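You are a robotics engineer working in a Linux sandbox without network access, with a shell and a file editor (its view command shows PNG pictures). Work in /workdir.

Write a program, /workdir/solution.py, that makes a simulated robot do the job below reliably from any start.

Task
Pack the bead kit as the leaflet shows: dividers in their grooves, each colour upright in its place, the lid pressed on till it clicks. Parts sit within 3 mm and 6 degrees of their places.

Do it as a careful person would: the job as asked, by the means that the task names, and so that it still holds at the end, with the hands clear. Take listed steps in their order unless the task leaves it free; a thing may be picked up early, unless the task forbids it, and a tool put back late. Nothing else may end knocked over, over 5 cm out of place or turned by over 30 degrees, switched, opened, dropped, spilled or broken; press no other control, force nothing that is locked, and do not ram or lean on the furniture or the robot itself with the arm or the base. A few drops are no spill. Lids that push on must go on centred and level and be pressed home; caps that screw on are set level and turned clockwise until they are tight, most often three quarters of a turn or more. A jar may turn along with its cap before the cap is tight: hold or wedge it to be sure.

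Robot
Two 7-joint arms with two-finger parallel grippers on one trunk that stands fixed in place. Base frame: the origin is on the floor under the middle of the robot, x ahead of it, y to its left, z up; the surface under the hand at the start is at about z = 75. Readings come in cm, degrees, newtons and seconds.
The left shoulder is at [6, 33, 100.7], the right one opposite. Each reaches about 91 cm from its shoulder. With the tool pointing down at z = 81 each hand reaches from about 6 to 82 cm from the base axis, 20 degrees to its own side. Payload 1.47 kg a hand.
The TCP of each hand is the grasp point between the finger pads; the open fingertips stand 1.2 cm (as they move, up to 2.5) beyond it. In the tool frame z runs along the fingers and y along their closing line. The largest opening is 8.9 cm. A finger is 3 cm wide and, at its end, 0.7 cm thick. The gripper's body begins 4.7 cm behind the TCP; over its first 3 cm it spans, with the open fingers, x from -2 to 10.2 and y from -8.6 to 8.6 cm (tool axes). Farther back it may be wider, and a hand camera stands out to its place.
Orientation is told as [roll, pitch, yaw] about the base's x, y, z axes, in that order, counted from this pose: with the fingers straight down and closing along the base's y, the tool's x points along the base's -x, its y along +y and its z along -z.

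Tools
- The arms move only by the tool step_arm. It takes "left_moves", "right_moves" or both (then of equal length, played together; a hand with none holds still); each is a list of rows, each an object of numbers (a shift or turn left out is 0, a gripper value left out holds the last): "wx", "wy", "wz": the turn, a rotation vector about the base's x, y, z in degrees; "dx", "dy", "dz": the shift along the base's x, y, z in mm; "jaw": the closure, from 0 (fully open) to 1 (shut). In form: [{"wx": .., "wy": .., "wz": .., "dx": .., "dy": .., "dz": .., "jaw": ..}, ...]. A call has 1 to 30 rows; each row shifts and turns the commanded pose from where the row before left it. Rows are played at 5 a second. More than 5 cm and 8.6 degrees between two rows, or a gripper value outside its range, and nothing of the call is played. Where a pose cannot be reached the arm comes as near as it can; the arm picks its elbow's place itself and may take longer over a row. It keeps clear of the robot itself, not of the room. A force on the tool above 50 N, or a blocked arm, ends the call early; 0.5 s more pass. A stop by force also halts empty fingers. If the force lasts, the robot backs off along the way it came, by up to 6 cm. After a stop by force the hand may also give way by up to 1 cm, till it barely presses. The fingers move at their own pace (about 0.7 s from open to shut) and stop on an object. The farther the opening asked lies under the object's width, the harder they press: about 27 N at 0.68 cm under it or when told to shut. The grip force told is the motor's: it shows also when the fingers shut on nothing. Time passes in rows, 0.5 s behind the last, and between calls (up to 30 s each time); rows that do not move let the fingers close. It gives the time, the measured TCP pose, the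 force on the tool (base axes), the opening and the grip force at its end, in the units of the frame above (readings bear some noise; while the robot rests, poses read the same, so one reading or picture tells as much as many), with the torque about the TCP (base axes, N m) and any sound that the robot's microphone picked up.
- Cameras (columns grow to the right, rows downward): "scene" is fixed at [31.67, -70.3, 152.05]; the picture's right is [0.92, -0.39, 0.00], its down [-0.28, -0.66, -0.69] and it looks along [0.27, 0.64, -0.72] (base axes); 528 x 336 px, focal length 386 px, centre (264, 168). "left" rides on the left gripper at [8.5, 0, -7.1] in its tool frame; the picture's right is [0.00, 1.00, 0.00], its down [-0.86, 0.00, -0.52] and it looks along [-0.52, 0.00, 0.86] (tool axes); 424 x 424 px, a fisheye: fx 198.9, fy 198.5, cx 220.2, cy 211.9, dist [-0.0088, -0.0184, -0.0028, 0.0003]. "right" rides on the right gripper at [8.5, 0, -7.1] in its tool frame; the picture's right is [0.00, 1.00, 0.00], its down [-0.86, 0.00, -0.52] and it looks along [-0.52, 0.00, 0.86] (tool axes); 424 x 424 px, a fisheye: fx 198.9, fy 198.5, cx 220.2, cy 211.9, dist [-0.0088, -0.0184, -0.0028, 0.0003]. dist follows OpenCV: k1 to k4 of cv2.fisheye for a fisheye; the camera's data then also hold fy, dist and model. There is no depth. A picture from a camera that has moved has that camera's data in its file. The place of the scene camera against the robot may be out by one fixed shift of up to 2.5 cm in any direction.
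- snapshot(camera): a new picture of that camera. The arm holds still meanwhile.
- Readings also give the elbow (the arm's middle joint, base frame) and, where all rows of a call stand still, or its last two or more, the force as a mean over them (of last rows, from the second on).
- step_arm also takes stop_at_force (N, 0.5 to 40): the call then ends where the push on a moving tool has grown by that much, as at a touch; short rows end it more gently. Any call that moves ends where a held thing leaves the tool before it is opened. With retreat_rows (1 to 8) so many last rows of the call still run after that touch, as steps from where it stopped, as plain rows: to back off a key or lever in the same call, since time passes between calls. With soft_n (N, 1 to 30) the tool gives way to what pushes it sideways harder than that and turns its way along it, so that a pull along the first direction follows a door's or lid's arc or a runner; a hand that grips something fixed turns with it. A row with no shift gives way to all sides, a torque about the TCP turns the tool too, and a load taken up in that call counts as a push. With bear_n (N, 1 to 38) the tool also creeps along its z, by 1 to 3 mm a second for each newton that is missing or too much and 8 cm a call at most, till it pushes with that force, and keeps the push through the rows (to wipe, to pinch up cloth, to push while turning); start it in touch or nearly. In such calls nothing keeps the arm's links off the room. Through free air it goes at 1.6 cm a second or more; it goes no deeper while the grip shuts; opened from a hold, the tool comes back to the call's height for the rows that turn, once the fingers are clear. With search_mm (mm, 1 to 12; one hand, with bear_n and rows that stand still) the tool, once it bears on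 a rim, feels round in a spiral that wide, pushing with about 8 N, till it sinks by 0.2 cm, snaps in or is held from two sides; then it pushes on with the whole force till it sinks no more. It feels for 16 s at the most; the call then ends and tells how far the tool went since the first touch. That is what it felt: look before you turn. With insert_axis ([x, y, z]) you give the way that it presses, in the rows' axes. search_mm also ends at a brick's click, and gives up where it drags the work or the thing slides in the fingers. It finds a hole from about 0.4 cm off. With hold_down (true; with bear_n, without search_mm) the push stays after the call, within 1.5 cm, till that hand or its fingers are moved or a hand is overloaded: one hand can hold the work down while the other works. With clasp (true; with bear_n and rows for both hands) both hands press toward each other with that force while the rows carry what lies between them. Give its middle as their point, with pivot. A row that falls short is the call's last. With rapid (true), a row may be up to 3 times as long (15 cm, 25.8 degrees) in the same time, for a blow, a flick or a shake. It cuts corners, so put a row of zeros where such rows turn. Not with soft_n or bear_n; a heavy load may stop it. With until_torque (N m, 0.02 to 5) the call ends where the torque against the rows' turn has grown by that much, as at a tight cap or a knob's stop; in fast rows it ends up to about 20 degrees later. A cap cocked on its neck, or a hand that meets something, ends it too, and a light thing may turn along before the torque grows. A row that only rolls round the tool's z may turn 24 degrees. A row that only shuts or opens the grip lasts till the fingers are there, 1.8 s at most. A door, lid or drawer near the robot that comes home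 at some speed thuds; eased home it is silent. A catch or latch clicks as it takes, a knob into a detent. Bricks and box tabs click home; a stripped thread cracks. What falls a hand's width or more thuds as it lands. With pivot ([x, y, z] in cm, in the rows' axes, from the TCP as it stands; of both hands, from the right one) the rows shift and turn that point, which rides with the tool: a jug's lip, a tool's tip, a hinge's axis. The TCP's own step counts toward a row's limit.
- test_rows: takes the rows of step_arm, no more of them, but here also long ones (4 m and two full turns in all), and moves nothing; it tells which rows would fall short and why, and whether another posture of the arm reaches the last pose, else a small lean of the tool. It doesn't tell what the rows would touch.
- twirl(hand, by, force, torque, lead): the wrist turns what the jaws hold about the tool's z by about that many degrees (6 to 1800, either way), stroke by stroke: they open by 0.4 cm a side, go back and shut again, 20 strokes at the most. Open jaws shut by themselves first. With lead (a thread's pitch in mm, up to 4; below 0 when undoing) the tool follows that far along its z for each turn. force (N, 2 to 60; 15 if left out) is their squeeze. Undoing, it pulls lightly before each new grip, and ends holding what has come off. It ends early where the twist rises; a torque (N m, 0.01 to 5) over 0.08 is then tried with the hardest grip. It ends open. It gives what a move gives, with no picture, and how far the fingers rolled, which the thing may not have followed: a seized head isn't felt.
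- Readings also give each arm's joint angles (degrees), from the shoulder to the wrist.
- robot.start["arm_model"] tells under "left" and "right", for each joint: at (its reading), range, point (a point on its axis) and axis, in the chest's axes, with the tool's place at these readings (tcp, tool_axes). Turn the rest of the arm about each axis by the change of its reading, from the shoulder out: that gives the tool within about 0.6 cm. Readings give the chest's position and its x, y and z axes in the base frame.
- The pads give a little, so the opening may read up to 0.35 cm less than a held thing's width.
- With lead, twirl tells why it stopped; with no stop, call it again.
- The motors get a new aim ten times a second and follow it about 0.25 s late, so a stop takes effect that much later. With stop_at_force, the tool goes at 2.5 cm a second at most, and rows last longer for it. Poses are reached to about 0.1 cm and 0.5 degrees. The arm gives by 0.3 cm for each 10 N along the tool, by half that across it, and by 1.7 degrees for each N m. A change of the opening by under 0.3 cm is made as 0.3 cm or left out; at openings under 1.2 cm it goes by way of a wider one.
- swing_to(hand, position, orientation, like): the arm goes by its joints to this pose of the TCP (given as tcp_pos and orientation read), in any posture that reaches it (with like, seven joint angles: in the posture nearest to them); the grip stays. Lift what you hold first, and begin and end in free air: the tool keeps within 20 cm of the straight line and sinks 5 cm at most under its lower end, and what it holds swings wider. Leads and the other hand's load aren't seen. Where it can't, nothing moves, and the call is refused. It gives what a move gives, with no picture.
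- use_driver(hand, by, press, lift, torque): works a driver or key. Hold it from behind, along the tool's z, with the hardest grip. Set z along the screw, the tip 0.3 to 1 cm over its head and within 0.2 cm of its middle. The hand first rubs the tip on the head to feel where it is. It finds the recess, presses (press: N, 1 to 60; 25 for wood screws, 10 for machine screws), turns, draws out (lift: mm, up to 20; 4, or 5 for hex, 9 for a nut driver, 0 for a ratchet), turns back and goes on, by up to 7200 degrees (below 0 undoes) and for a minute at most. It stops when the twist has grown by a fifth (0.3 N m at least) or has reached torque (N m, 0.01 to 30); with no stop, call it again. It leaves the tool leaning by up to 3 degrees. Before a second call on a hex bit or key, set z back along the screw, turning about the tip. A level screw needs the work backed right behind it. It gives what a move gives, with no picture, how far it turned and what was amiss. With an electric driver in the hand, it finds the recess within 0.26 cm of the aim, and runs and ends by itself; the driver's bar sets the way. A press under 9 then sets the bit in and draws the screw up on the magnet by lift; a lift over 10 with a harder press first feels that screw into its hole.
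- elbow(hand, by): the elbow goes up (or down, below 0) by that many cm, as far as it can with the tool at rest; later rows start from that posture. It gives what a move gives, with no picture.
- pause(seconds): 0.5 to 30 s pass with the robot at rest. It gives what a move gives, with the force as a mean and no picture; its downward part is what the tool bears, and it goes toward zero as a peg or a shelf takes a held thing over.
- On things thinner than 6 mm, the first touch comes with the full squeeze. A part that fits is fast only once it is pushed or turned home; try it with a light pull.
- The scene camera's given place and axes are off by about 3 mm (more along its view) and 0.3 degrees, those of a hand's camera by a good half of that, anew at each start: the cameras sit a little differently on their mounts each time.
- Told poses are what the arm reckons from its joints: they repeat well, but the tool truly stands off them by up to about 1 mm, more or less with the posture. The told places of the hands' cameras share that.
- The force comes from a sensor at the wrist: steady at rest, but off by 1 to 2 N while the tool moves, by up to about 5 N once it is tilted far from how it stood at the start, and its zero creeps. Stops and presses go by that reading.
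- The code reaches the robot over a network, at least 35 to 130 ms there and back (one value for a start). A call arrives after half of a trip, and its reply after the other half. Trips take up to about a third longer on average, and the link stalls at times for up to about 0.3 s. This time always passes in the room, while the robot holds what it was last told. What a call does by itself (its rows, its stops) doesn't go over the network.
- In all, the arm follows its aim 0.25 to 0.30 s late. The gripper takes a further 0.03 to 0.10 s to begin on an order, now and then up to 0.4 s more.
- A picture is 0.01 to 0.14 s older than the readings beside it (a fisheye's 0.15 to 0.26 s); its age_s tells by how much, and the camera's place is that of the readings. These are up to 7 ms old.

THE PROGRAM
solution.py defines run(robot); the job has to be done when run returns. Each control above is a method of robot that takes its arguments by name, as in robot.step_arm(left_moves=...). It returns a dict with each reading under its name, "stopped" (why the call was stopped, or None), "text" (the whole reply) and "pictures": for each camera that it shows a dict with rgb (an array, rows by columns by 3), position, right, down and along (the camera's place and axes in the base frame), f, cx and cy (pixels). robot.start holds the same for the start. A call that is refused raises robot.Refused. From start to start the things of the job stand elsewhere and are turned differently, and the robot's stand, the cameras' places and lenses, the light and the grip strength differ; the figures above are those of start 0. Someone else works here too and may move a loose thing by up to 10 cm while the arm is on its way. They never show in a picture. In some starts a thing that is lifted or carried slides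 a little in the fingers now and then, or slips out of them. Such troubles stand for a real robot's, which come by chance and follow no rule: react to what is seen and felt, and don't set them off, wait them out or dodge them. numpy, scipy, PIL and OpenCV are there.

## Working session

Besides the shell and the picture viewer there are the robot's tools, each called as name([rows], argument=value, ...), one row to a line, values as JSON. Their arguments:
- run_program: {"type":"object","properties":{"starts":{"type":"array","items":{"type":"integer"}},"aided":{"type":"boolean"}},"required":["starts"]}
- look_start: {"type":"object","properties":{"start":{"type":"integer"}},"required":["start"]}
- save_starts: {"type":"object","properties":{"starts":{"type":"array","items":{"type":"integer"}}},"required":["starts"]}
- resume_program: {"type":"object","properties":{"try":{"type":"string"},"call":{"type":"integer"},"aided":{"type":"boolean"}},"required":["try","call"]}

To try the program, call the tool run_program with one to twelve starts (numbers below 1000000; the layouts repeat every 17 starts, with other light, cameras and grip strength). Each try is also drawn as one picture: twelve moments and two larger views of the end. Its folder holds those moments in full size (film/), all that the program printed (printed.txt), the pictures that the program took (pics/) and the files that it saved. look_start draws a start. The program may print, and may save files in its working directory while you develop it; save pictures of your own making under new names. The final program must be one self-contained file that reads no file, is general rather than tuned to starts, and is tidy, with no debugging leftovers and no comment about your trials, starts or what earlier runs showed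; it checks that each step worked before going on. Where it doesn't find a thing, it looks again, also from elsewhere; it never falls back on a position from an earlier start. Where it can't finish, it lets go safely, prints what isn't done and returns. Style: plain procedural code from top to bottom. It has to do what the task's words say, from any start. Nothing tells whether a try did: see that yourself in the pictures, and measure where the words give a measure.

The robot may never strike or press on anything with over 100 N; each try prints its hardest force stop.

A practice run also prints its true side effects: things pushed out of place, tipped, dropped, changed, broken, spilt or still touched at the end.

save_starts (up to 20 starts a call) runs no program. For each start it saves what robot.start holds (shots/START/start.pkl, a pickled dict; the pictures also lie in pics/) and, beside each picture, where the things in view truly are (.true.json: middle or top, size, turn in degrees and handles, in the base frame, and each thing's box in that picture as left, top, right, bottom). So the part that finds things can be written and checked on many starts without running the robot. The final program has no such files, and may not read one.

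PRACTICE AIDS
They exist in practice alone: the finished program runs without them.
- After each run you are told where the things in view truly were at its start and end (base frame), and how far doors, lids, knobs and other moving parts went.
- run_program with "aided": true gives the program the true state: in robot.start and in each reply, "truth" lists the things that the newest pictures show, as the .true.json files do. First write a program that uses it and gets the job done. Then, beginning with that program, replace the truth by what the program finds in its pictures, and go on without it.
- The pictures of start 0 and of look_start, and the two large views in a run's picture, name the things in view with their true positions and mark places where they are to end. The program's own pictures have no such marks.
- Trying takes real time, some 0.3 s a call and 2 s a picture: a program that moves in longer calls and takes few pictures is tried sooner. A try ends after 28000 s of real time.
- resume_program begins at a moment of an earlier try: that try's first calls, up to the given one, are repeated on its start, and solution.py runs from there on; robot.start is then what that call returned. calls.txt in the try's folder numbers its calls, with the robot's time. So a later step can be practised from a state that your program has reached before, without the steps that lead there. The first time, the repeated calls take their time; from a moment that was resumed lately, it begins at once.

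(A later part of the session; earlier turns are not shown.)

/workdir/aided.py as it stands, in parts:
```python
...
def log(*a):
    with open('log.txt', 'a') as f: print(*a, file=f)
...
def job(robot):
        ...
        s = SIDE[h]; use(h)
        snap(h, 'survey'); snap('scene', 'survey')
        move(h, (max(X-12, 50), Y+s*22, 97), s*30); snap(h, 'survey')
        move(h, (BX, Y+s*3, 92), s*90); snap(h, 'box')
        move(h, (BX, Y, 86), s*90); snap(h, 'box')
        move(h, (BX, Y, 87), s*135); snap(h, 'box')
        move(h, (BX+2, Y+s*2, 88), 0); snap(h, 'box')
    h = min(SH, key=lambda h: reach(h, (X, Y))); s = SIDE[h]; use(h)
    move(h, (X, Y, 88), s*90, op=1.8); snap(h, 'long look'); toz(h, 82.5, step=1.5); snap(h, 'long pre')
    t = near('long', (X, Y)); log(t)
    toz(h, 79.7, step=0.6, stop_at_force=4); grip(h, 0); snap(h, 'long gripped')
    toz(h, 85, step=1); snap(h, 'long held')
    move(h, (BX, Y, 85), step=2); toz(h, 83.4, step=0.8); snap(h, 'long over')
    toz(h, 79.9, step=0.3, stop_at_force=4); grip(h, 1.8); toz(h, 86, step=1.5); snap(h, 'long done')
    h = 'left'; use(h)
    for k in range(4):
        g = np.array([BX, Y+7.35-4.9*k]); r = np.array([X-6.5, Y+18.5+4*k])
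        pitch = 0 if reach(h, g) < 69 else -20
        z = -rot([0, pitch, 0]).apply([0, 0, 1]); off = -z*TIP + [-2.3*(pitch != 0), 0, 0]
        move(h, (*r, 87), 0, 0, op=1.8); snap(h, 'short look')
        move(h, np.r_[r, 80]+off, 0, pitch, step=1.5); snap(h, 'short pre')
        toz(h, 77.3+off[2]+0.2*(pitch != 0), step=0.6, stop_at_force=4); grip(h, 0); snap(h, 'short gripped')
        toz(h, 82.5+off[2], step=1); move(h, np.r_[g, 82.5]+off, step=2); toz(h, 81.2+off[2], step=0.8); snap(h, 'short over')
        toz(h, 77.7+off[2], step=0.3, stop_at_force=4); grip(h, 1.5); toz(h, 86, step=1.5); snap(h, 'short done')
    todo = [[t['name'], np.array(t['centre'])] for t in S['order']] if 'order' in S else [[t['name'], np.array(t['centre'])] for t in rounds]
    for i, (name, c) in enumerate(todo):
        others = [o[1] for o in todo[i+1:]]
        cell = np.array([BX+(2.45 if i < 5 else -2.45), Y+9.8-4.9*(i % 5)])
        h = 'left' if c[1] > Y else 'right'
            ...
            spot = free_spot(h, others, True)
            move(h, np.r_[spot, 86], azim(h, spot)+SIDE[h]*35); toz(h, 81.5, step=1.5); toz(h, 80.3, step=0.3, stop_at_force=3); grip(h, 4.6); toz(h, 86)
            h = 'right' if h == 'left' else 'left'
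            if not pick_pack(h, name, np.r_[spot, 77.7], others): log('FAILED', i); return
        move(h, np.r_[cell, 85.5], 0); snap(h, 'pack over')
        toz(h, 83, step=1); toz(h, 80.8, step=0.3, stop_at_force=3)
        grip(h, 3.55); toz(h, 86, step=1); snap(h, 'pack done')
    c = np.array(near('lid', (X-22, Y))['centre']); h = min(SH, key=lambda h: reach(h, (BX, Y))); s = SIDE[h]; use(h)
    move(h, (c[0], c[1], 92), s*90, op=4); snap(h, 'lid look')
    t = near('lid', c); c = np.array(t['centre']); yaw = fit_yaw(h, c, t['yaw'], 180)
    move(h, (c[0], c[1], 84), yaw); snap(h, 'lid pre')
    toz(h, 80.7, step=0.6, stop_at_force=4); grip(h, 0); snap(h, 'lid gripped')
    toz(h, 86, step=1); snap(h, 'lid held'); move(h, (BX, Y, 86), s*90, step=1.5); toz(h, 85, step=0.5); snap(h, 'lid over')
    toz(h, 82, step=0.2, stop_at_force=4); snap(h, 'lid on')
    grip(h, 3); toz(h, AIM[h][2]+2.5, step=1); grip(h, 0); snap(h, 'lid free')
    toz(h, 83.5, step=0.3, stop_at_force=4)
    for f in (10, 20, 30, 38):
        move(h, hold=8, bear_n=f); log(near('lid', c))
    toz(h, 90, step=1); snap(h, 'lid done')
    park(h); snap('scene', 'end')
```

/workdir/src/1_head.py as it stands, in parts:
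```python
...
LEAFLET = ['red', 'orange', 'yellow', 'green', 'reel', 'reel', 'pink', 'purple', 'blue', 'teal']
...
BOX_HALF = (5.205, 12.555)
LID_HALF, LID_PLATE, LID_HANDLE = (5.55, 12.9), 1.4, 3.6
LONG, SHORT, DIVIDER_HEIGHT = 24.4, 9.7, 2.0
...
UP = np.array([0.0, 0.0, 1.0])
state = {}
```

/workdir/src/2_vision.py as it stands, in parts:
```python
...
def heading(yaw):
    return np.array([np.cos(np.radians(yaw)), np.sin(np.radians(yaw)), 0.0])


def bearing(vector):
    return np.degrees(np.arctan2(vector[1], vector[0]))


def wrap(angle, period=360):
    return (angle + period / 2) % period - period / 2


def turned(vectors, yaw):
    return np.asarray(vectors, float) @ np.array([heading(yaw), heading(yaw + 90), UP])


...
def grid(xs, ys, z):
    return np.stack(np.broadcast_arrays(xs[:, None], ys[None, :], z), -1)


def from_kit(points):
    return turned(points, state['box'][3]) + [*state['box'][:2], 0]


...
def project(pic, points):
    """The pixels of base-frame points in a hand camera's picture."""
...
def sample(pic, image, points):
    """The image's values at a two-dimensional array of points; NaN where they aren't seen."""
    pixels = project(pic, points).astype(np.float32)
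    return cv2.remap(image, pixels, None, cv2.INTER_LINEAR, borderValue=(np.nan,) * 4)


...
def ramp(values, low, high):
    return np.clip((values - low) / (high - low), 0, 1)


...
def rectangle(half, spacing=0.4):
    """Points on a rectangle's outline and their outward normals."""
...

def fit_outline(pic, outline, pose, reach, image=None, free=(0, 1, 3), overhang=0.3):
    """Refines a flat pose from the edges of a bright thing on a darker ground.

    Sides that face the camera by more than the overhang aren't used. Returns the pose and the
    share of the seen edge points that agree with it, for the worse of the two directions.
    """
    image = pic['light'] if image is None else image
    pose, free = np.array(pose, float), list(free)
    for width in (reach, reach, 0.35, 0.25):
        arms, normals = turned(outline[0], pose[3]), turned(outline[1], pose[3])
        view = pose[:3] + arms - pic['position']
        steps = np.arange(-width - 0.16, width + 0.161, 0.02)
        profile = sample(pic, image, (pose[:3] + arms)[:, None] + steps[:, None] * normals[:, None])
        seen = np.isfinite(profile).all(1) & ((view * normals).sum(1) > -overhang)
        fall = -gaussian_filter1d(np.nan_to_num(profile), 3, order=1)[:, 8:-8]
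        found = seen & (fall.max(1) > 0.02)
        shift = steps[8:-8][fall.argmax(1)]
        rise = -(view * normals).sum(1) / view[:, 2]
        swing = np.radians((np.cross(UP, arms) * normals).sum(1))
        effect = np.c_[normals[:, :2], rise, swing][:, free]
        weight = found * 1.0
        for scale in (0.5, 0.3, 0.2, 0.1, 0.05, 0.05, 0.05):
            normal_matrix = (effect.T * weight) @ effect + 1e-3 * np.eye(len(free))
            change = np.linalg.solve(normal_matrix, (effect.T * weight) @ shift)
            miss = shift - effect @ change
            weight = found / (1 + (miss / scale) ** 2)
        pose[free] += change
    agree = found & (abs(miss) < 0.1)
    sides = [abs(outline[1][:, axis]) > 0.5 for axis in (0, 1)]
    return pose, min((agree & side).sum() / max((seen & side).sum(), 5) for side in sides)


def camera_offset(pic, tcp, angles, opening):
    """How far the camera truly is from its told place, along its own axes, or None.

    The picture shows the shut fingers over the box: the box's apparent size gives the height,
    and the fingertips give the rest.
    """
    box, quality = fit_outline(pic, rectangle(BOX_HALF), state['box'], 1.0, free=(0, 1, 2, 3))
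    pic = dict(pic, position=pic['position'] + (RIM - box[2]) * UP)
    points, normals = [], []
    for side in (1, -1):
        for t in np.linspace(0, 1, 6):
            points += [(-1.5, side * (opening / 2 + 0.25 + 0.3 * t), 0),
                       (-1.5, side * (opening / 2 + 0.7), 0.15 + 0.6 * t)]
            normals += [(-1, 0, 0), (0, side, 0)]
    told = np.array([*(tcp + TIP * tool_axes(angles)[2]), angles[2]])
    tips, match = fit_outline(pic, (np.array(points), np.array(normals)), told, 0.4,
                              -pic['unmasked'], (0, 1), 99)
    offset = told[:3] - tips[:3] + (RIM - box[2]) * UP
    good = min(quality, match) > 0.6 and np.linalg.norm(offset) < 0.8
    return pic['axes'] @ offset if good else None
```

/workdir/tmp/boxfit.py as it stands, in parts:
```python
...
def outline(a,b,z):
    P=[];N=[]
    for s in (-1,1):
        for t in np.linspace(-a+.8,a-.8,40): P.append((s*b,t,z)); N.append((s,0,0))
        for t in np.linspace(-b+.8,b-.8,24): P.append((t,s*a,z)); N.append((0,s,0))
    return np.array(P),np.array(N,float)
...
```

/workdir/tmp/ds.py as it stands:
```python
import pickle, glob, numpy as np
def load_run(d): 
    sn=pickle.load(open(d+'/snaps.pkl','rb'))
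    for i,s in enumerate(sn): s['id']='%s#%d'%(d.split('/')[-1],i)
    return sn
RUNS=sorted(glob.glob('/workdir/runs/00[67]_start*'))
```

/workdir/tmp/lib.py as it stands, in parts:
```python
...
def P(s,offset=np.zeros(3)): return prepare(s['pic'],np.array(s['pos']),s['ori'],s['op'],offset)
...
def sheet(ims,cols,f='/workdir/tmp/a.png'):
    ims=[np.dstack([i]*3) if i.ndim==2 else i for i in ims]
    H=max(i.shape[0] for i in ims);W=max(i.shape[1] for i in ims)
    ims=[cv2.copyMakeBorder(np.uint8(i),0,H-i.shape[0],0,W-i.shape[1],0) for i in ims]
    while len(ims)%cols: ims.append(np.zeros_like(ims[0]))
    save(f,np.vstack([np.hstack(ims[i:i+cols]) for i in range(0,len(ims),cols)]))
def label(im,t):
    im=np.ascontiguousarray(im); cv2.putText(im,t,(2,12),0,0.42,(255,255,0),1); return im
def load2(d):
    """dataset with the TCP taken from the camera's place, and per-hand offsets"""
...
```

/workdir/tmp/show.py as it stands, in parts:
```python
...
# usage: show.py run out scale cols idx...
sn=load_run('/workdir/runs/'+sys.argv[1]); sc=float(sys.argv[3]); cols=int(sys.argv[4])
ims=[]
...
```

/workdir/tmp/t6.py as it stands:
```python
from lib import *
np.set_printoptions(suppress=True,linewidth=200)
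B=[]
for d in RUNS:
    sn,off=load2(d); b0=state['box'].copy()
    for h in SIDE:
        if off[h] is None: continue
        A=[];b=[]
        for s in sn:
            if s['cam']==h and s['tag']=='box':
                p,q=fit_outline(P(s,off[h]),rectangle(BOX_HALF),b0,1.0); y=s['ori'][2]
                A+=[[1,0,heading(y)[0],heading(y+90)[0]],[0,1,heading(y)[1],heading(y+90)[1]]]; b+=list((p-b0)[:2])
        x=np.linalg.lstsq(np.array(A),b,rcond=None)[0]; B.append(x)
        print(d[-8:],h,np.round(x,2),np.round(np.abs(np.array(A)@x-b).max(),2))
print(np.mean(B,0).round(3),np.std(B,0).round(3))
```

```bash
cd /workdir; sed -i 's/points += \[(-1.5, side/points += [(-1.37, side/' src/2_vision.py; cat >> src/2_vision.py <<'E'


def ridge(pic):
    """Thin bright colourless lines, such as a divider's top edge."""
    light = np.nan_to_num(pic['light'])
    thin = light - cv2.morphologyEx(light, cv2.MORPH_OPEN, np.ones((7, 7), np.uint8))
    return ramp(thin, 0.2, 0.9) * ramp(pic['saturation'], 0.3, 0.15)
E
cat > tmp/t7.py <<'E'
from lib import *
np.set_printoptions(suppress=True,linewidth=200)
for d in RUNS:
    sn,off=load2(d); b0=state['box'].copy()
    for s in sn:
        h=s['cam']
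        if h=='scene' or off[h] is None: continue
        if s['tag'] in('long look','long pre','short pre','lid look','lid pre','lid done'):
            name=s['tag'].split()[0]
            c=[t for t in s['truth'] if name in t['name']]
            if not c: continue
            t=min(c,key=lambda t:np.linalg.norm(np.subtract(t['centre'][:2],s['pos'][:2])))
            p=P(s,off[h])
            if name=='lid':
                q0=np.array([*t['centre'][:2],t['centre'][2]-1.8+1.4,wrap(t['yaw']+90,180)])
                q,k=fit_outline(p,rectangle(LID_HALF),q0,.8,free=(0,1,2,3)); out=''
            else:
                L=LONG if name=='long' else SHORT
                q0=np.array([*t['centre'][:2],78.2,t['yaw']+90])
                q,k=fit_outline(p,rectangle((.1,L/2)),q0+[.1,.2,0,1],.6)
                q2,k2=fit_outline(p,rectangle((.1,L/2)),q0+[.1,.2,0,1],.6,overhang=99); out='%s %.2f'%(np.round(q2-q0,2),k2)
            print(s['id'][9:],h[0],s['tag'],np.round(q-q0,2),'%.2f'%k,out)
E
cd tmp; python t7.py
```

```text
1#17 r long look [-0.13  0.2   0.   -0.09] 0.00 [-0.13  0.2   0.   -0.09] 0.00
1#18 r long pre [-0.15  0.1   0.   -0.1 ] 0.99 [-0.15  0.1   0.   -0.1 ] 0.99
1#24 l short pre [ 0.07  0.02  0.   -0.14] 1.00 [ 0.02  0.02  0.   -0.16] 1.00
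1#29 l short pre [-0.04  0.02  0.   -0.16] 1.00 [-0.07  0.02  0.   -0.16] 1.00
1#34 l short pre [ 0.05 -0.02  0.    0.08] 1.00 [ 0.01 -0.02  0.    0.05] 1.00
1#39 l short pre [-0.09  0.    0.   -0.19] 1.00 [-0.05  0.    0.   -0.08] 1.00
1#104 r lid look [-0.13  0.15  0.05 -0.01] 1.00 
1#105 r lid pre [-0.11  0.15  0.09 -0.03] 0.90 
1#111 r lid done [-0.15  0.15  0.06 -0.14] 1.00 
11#17 l long look [ 0.13 -0.03  0.    0.16] 1.00 [ 0.13 -0.03  0.    0.16] 1.00
11#18 l long pre [0.12 0.06 0.   0.09] 1.00 [0.12 0.06 0.   0.09] 1.00
11#24 l short pre [ 0.   -0.01  0.    0.07] 1.00 [-0.04 -0.01  0.    0.06] 1.00
11#29 l short pre [-0.03 -0.01  0.    0.01] 1.00 [-0.07 -0.01  0.    0.  ] 1.00
11#34 l short pre [-0.06 -0.    0.    0.16] 1.00 [-0.07 -0.01  0.    0.17] 1.00
11#39 l short pre [-0.05  0.    0.    0.11] 1.00 [-0.07  0.    0.    0.11] 1.00
14#17 r long look [0.05 0.1  0.   0.02] 0.85 [0.05 0.1  0.   0.02] 0.85
14#18 r long pre [0.05 0.02 0.   0.03] 0.97 [0.05 0.02 0.   0.03] 0.97
14#24 l short pre [0.17 0.01 0.   0.05] 1.00 [0.14 0.01 0.   0.07] 1.00
14#29 l short pre [0.19 0.02 0.   0.15] 1.00 [0.15 0.02 0.   0.15] 1.00
14#34 l short pre [ 0.18  0.02  0.   -0.02] 1.00 [ 0.13  0.02  0.   -0.02] 1.00
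14#39 l short pre [0.1  0.05 0.   0.16] 1.00 [0.08 0.05 0.   0.14] 1.00
14#110 r lid look [ 0.06  0.08 -0.04  0.16] 0.96 
14#111 r lid pre [0.02 0.05 0.04 0.21] 0.57 
14#117 r lid done [0.03 0.04 0.07 0.14] 1.00 
15#17 l long look [ 0.05 -0.04  0.    0.12] 0.98 [ 0.05 -0.04  0.    0.12] 0.98
15#18 l long pre [-0.    0.14  0.    0.08] 1.00 [-0.    0.14  0.    0.08] 1.00
15#24 l short pre [ 0.   -0.04  0.    0.13] 1.00 [-0.03 -0.04  0.    0.12] 1.00
15#29 l short pre [-0.04 -0.02  0.    0.1 ] 1.00 [-0.06 -0.02  0.    0.07] 1.00
15#34 l short pre [-0.04  0.01  0.    0.24] 1.00 [-0.05  0.01  0.    0.26] 1.00
15#39 l short pre [ 0.02 -0.02  0.    0.09] 1.00 [-0.02 -0.02  0.    0.07] 1.00
15#101 l lid look [-0.02  0.02 -0.11  0.12] 0.93 
15#102 l lid pre [-0.02  0.07  0.01  0.11] 0.90 
15#108 l lid done [-0.    0.03  0.07  0.14] 1.00 
4#17 r long look [ 0.04 -0.11  0.   -0.04] 0.99 [ 0.04 -0.11  0.   -0.04] 0.99
4#18 r long pre [ 0.01 -0.27  0.   -0.09] 1.00 [ 0.01 -0.27  0.   -0.09] 1.00
4#24 l short pre [ 0.06  0.02  0.   -0.06] 1.00 [ 0.01  0.02  0.   -0.06] 1.00
4#29 l short pre [ 0.11  0.01  0.   -0.23] 1.00 [ 0.06  0.01  0.   -0.23] 1.00
4#34 l short pre [ 0.    0.02  0.   -0.24] 1.00 [-0.04  0.02  0.   -0.22] 1.00
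4#39 l short pre [ 0.03  0.02  0.   -0.15] 1.00 [-0.02  0.02  0.   -0.13] 1.00
4#117 r lid look [ 0.05 -0.21 -0.03 -0.15] 1.00 
4#118 r lid pre [ 0.06 -0.19  0.05  0.  ] 0.80 
4#124 r lid done [ 0.02 -0.23  0.02 -0.08] 1.00 
5#17 l long look [ 0.01 -0.05  0.   -0.36] 0.00 [ 0.01 -0.05  0.   -0.36] 0.00
5#18 l long pre [-0.02  0.08  0.   -0.25] 1.00 [-0.02  0.08  0.   -0.25] 1.00
5#24 l short pre [ 0.02 -0.09  0.   -0.29] 1.00 [ 0.01 -0.09  0.   -0.23] 1.00
5#29 l short pre [ 0.   -0.07  0.   -0.12] 1.00 [-0.02 -0.06  0.   -0.1 ] 1.00
5#34 l short pre [ 0.1  -0.07  0.   -0.28] 1.00 [ 0.06 -0.07  0.   -0.29] 1.00
5#39 l short pre [-0.04 -0.05  0.   -0.19] 1.00 [-0.02 -0.05  0.   -0.18] 1.00
5#102 l lid look [ 0.02  0.05 -0.1  -0.19] 1.00 
5#103 l lid pre [-0.05  0.07 -0.04 -0.26] 0.95 
5#109 l lid done [-0.03 -0.03 -0.05 -0.23] 1.00 
8#17 l long look [ 0.05  0.08  0.   -0.16] 1.00 [ 0.05  0.08  0.   -0.16] 1.00
8#18 l long pre [ 0.05  0.18  0.   -0.11] 1.00 [ 0.05  0.18  0.   -0.11] 1.00
8#24 l short pre [-0.04  0.06  0.   -0.14] 1.00 [-0.04  0.06  0.   -0.13] 1.00
8#29 l short pre [ 0.01  0.06  0.   -0.  ] 1.00 [-0.02  0.06  0.    0.03] 1.00
8#34 l short pre [-0.03  0.06  0.   -0.12] 1.00 [-0.06  0.06  0.   -0.1 ] 1.00
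8#39 l short pre [-0.    0.06  0.   -0.09] 1.00 [-0.02  0.06  0.   -0.09] 1.00
8#129 l lid look [ 0.07  0.08  0.03 -0.09] 1.00 
8#130 l lid pre [ 0.07  0.08  0.07 -0.16] 0.57 
8#136 l lid done [ 0.06  0.12  0.09 -0.1 ] 1.00 
```

```bash
cd /workdir; cat > tmp/t8.py <<'E'
from lib import *
np.set_printoptions(suppress=True,linewidth=200)
ims=[]
for d in RUNS:
    sn,off=load2(d); b0=state['box'].copy()
    for s in sn:
        h=s['cam']
        if h=='scene' or off[h] is None: continue
        if s['tag'] in('long look','long pre'):
            p=P(s,off[h]); q0=np.array([b0[0]+9.5,b0[1],78.2,s['ori'][2]+90])
            q,k=fit_outline(p,rectangle((.1,LONG/2)),q0,.6)
            out=[]
            pts,nr=rectangle((.1,LONG/2))
            for e in (1,-1):
                keep=nr[:,1]!=-e
                qq,kk=fit_outline(p,(pts[keep],nr[keep]),q0,.6,p['unmasked']); out.append((qq-q0)[:3]@heading(s['ori'][2]))
            pts,nr=rectangle(BOX_HALF); qb=np.r_[b0[:3],q0[3]]
            for e in (1,-1):
                keep=nr[:,1]!=-e
                qq,kk=fit_outline(p,(pts[keep],nr[keep]),qb,.6); out.append((qq-qb)[:3]@heading(s['ori'][2]))
            print(s['id'][9:],h[0],s['tag'],np.round(out,2))
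            if len(ims)<12:
              for e in (1,-1):
                G=turned(grid(np.arange(-1,1,.02),np.arange(-1,1,.02)+e*12.2,0),q[3])+np.r_[q[0],q0[1],78.2]
                ims.append(label(cv2.resize(sample(p,p['rgb'],G),None,fx=2,fy=2),s['id'][9:]))
sheet(ims,6)
E
cd tmp; python t8.py
```

```text
1#17 r long look [-0.06 -0.32 -0.1  -0.17]
1#18 r long pre [-0.09 -0.09 -0.16  0.  ]
11#17 l long look [ 0.07 -0.12 -0.04 -0.16]
11#18 l long pre [ 0.06 -0.25  0.01 -0.  ]
14#17 r long look [-0.   -0.2  -0.06 -0.04]
14#18 r long pre [-0.02 -0.2  -0.04 -0.  ]
15#17 l long look [-0.02 -0.08 -0.1   0.08]
15#18 l long pre [ 0.14 -0.05  0.06  0.  ]
4#17 r long look [0.16 0.04 0.14 0.27]
4#18 r long pre [ 0.28  0.08  0.22 -0.  ]
5#17 l long look [ 0.06 -0.15  0.04 -0.05]
5#18 l long pre [ 0.08 -0.04  0.08  0.  ]
8#17 l long look [0.12 0.02 0.07 0.14]
8#18 l long pre [ 0.18  0.12  0.16 -0.  ]
```

View /workdir/tmp/a.png

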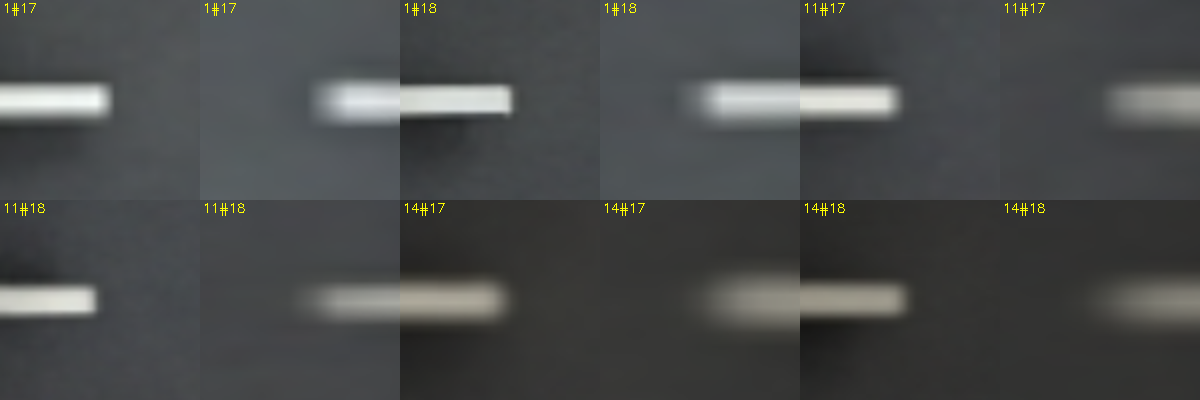

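```bash
cd /workdir; python - <<'E'
s=open('src/2_vision.py').read()
a=s.index("def fit_outline"); b=s.index("def camera_offset")
s=s[:a]+'''def fit_outline(pic, outline, pose, reach, image=None, free=(0, 1, 3), overhang=0.3):
    """Refines a flat pose from the edges of a bright thing on a darker ground.

    Edges are sought within reach pixels; sides that face the camera by more than the overhang
    aren't used. Returns the pose and the share of the seen edge points that agree with it, for
    the worse of the two directions.
    """
    image = pic['light'] if image is None else image
    pose, free = np.array(pose, float), list(free)
    for width in (reach, reach, 4, 3):
        arms, normals = turned(outline[0], pose[3]), turned(outline[1], pose[3])
        points = pose[:3] + arms
        view = points - pic['position']
        pixels = project(pic, points + 0.1 * normals) - project(pic, points)
        density = np.maximum(10 * np.linalg.norm(pixels, axis=1), 1)
        steps = np.arange(-width - 2, width + 2.1, 0.125)
        across = steps[:, None] * (normals / density[:, None])[:, None]
        profile = sample(pic, image, points[:, None] + across)
        seen = np.isfinite(profile).all(1) & ((view * normals).sum(1) > -overhang)
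        fall = -gaussian_filter1d(np.nan_to_num(profile), 6, order=1)[:, 16:-16]
        found = seen & (fall.max(1) > 0.01)
        shift = steps[16:-16][fall.argmax(1)]
        rise = -(view * normals).sum(1) / view[:, 2]
        swing = np.radians((np.cross(UP, arms) * normals).sum(1))
        effect = np.c_[normals[:, :2], rise, swing][:, free] * density[:, None]
        weight = found * 1.0
        for scale in (6, 4, 2, 1, 0.7, 0.7, 0.7):
            matrix = (effect.T * weight) @ effect + 0.01 * np.eye(len(free))
            change = np.linalg.solve(matrix, (effect.T * weight) @ shift)
            miss = shift - effect @ change
            weight = found / (1 + (miss / scale) ** 2)
        pose[free] += change
    agree = found & (abs(miss) < 1.5)
    sides = [abs(outline[1][:, axis]) > 0.5 for axis in (0, 1)]
    return pose, min((agree & side).sum() / max((seen & side).sum(), 5) for side in sides)


'''+s[b:]
s=s.replace("state['box'], 1.0, free","state['box'], 14, free").replace("told, 0.4,","told, 7,")
open('src/2_vision.py','w').write(s)
E
cd tmp; sed -i 's/b0,1.0)/b0,12)/' t6.py; python t6.py | tail -1; sed -i 's/q0,.8,/q0,10,/; s/1\],.6/1],8/g' t7.py; python t7.py | grep -E "long|lid" | cut -c1-60 | paste - - -
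cat > t9.py <<'E'
from lib import *
np.set_printoptions(suppress=True,linewidth=200)
D={}
def add(k,p,pts):
    v=np.array([np.nanmedian(sample(p,im,np.array(pts)[None])) for im in (wrap(p['hue']-120)+120,p['saturation'],p['value'])])
    if np.isfinite(v).all(): D.setdefault(k,[]).append(v)
for d in RUNS:
    sn,off=load2(d); b0=state['box'].copy()
    R=[t for t in sn[0]['truth'] if 'pack' in t['name'] or 'reel' in t['name']]
    for s in sn:
        h=s['cam']
        if h=='scene' or s['tag'] not in ('survey','box','pack look','pack pre','pack done','start'): continue
        if 'start0' in d and s['tag'].startswith('pack') or 'start11' in d and s['tag'].startswith('pack'): continue
        p=P(s,off[h] if off[h] is not None else np.zeros(3))
        ring=np.array([heading(a)*.9 for a in range(0,360,30)])
        for t in s['truth']:
            if ('pack' in t['name'] or 'reel' in t['name']) and t['tilt']<3:
                c=np.array(t['centre']); k=None
                for r,n in zip(R,LEAFLET):
                    if np.linalg.norm(c-r['centre'])<.3: k=n
                for i,n in enumerate(LEAFLET):
                    if np.linalg.norm(c-from_kit([2.45 if i<5 else -2.45,9.8-4.9*(i%5),78.1]))<.6: k=n
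                if k is None or len(R)<10: continue
                add(k+' top',p,c+ring+[0,0,1.5])
                v=p['position']-c; a=bearing(v)
                if np.hypot(*v[:2])>.45*v[2] and c[2]<78: add(k+' side',p,[c+1.5*heading(a+da)+[0,0,z] for da in range(-40,41,10) for z in (-.8,-.4,0,.4)])
                if k=='reel' and np.linalg.norm(v)<25: add('hub',p,[c+[0,0,1.5]])
        if s['tag']=='box':
            add('floor',p,from_kit([[0,0,76.6],[1,3,76.6],[1,-3,76.6]])); add('wall',p,from_kit([[4.98,y,77.5] for y in(-5,0,5)]))
            add('table',p,from_kit([[13.5,y,75] for y in(-15,0,15)]));add('wood',p,from_kit([[12,y,76.1] for y in(-15,0,15)])); add('handle',p,from_kit([[-13.2,y,79.8] for y in(-1,0,1)]))
        if s['tag']=='pack done':
            add('floor2',p,from_kit([[-2.45,-9.8,76.6]])); add('wall2',p,from_kit([[-2.45,-12.34,77.5]]))
for k in sorted(D): print('%-12s'%k,len(D[k]),*[np.percentile(np.array(D[k])[:,i],[1,10,50,90,99]).round(r) for i,r in enumerate((0,2,2))])
E
python t9.py
```

```text
[-0.022  0.022  0.005 -0.028] [0.046 0.076 0.057 0.074]
1#17 r long look [-0.13  0.08  0.   -0.09] 1.00 [-0.13  0.08	1#18 r long pre [-0.15  0.1   0.   -0.09] 0.99 [-0.15  0.1  	1#104 r lid look [-0.13  0.16  0.04 -0.01] 1.00 
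1#105 r lid pre [-0.1   0.17  0.06 -0.01] 0.93 	1#111 r lid done [-0.14  0.15  0.06 -0.12] 1.00 	11#17 l long look [0.14 0.06 0.   0.17] 1.00 [0.14 0.06 0.  
11#18 l long pre [0.12 0.09 0.   0.11] 1.00 [0.12 0.09 0.   	14#17 r long look [0.05 0.02 0.   0.02] 0.97 [0.05 0.02 0.  	14#18 r long pre [0.05 0.03 0.   0.01] 0.97 [0.05 0.03 0.   
14#110 r lid look [ 0.06  0.08 -0.02  0.17] 0.99 	14#111 r lid pre [0.02 0.05 0.05 0.23] 0.94 	14#117 r lid done [0.02 0.04 0.07 0.14] 1.00 
15#17 l long look [ 0.05 -0.01  0.    0.12] 0.98 [ 0.05 -0.0	15#18 l long pre [-0.01  0.16  0.    0.08] 1.00 [-0.01  0.16	15#101 l lid look [-0.02  0.03 -0.12  0.09] 1.00 
15#102 l lid pre [-0.02  0.07 -0.02  0.1 ] 1.00 	15#108 l lid done [-0.01  0.04  0.05  0.14] 1.00 	4#17 r long look [ 0.04 -0.16  0.   -0.06] 0.99 [ 0.04 -0.16
4#18 r long pre [ 0.01 -0.28  0.   -0.09] 1.00 [ 0.01 -0.28 	4#117 r lid look [ 0.06 -0.19 -0.06 -0.17] 1.00 	4#118 r lid pre [ 0.06 -0.19  0.05  0.01] 0.82 
4#124 r lid done [ 0.03 -0.23  0.02 -0.08] 1.00 	5#17 l long look [ 0.    0.06  0.   -0.35] 1.00 [ 0.    0.06	5#18 l long pre [-0.02  0.08  0.   -0.25] 1.00 [-0.02  0.08 
5#102 l lid look [ 0.02  0.05 -0.11 -0.18] 1.00 	5#103 l lid pre [-0.05  0.07 -0.09 -0.26] 0.96 	5#109 l lid done [-0.03 -0.02 -0.06 -0.23] 1.00 
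8#17 l long look [ 0.05  0.09  0.   -0.16] 1.00 [ 0.05  0.09	8#18 l long pre [ 0.05  0.18  0.   -0.11] 1.00 [ 0.05  0.18 	8#129 l lid look [ 0.07  0.06  0.02 -0.1 ] 1.00 
8#130 l lid pre [ 0.07  0.07  0.09 -0.15] 1.00 	8#136 l lid done [ 0.06  0.12  0.09 -0.11] 1.00 	
blue side    88 [220. 222. 224. 226. 230.] [0.2  0.23 0.31 0.41 0.56] [0.77 0.86 0.94 1.08 1.24]
blue top     104 [220. 221. 222. 223. 226.] [0.45 0.55 0.66 0.7  0.72] [1.75 2.08 2.49 2.79 2.98]
floor        64 [-29. -19. -13.  -9.  -4.] [0.06 0.09 0.19 0.21 0.22] [2.03 2.19 2.66 3.13 3.41]
floor2       60 [-22. -19. -12.  72. 175.] [0.04 0.07 0.19 0.25 0.64] [0.94 1.74 2.14 2.73 2.95]
green side   54 [ 97. 111. 124. 134. 139.] [0.11 0.15 0.23 0.3  0.42] [0.72 0.79 0.93 1.04 1.17]
green top    137 [123. 131. 134. 135. 136.] [0.29 0.42 0.57 0.6  0.62] [1.26 1.6  2.01 2.37 2.47]
handle       47 [-32. -24. -15.  45. 211.] [0.02 0.04 0.12 0.2  0.21] [1.39 1.71 2.99 3.47 3.63]
hub          101 [ 45.  52.  79. 112. 134.] [0.03 0.04 0.05 0.07 0.09] [0.95 1.44 1.89 2.15 2.38]
orange side  25 [20. 21. 22. 24. 25.] [0.25 0.34 0.43 0.52 0.59] [1.02 1.04 1.27 1.45 1.51]
orange top   131 [24. 25. 26. 28. 32.] [0.53 0.61 0.75 0.78 0.79] [0.77 2.49 2.89 3.36 3.57]
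pink side    70 [-19. -17. -13.  -8.  -3.] [0.17 0.22 0.32 0.38 0.43] [0.91 1.   1.26 1.5  1.63]
pink top     117 [-22. -20. -18. -17. -14.] [0.32 0.38 0.45 0.47 0.48] [2.11 2.57 2.89 3.4  3.64]
purple side  126 [-11. 252. 265. 271. 275.] [0.1  0.17 0.22 0.36 0.48] [0.75 0.79 0.88 1.02 2.06]
purple top   150 [261. 267. 269. 272. 273.] [0.35 0.42 0.52 0.55 0.57] [1.61 2.03 2.46 2.73 2.89]
red side     40 [-2. -1.  3.  7. 12.] [0.27 0.28 0.34 0.45 0.58] [0.83 0.88 1.03 1.18 1.38]
red top      156 [-3. -2. -2. -1.  1.] [0.46 0.61 0.7  0.73 0.75] [1.76 2.11 2.58 2.91 3.06]
reel side    112 [ 46.  54.  65.  95. 114.] [0.05 0.06 0.08 0.1  0.11] [1.06 1.28 1.56 1.9  2.18]
reel top     233 [ 22.  40.  74. 150. 195.] [0.01 0.02 0.03 0.06 0.09] [0.65 0.72 0.9  1.16 1.33]
table        64 [ 40.  46.  80. 122. 143.] [0.06 0.06 0.09 0.15 0.22] [1.27 1.67 1.93 2.08 2.14]
teal side    180 [123. 156. 167. 171. 174.] [0.13 0.2  0.25 0.33 0.55] [0.77 0.82 0.92 1.01 1.14]
teal top     182 [171. 173. 174. 175. 176.] [0.4  0.54 0.66 0.71 0.72] [1.49 1.95 2.18 2.39 2.53]
wall         64 [-22. -18. -13.  -8.  -3.] [0.17 0.18 0.24 0.3  0.31] [1.37 1.51 1.89 2.49 2.7 ]
wall2        60 [-19. -16. -12.  -9.  -3.] [0.15 0.21 0.26 0.28 0.29] [0.8  1.07 1.5  1.72 1.87]
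wood         64 [ 31.  37.  77. 180. 198.] [0.03 0.05 0.11 0.17 0.24] [0.87 0.93 1.04 1.25 1.51]
yellow side  116 [-16. -12.  41.  45.  61.] [0.2  0.24 0.39 0.53 0.68] [0.69 0.89 1.12 1.98 2.38]
yellow top   201 [45. 46. 48. 51. 57.] [0.56 0.65 0.74 0.78 0.81] [2.2  2.41 3.05 3.37 3.59]
```

```bash
cd /workdir/tmp; cat > t10.py <<'E'
from lib import *
sel={'006_start1':[58,59,62,63,74],'007_start14':[48,49,53,82],'007_start4':[96,97,100,101,44,68,69],'007_start8':[98,99,103,51]}
ims=[]
for d,ii in sel.items():
    sn,off=load2('/workdir/runs/'+d)
    for i in ii:
        s=sn[i]; p=P(s); c=[t for t in s['truth'] if 'pack' in t['name'] or 'reel' in t['name']]
        t=min(c,key=lambda t:np.linalg.norm(np.subtract(t['centre'][:2],s['pos'][:2])))
        u,v=project(p,np.array(t['centre'])).astype(int); w=np.s_[v-40:v+40,u-40:u+40]
        S=np.nan_to_num(p['saturation']); V=np.nan_to_num(p['value']); lv=np.log(V+.1)
        tex=cv2.GaussianBlur(np.abs(lv-cv2.medianBlur(lv,5)),(0,0),1.5)
        so=cv2.morphologyEx(S,cv2.MORPH_OPEN,np.ones((5,5),np.uint8))
        col=[p['rgb'][w]]+[np.dstack([np.clip(x[w],0,255)]*3) for x in (S*280,so*280,tex*3000)]
        ims.append(cv2.resize(np.uint8(np.vstack(col)),None,fx=2,fy=2))
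sheet(ims,10)
E
python t10.py
```

```text
(no output)
```

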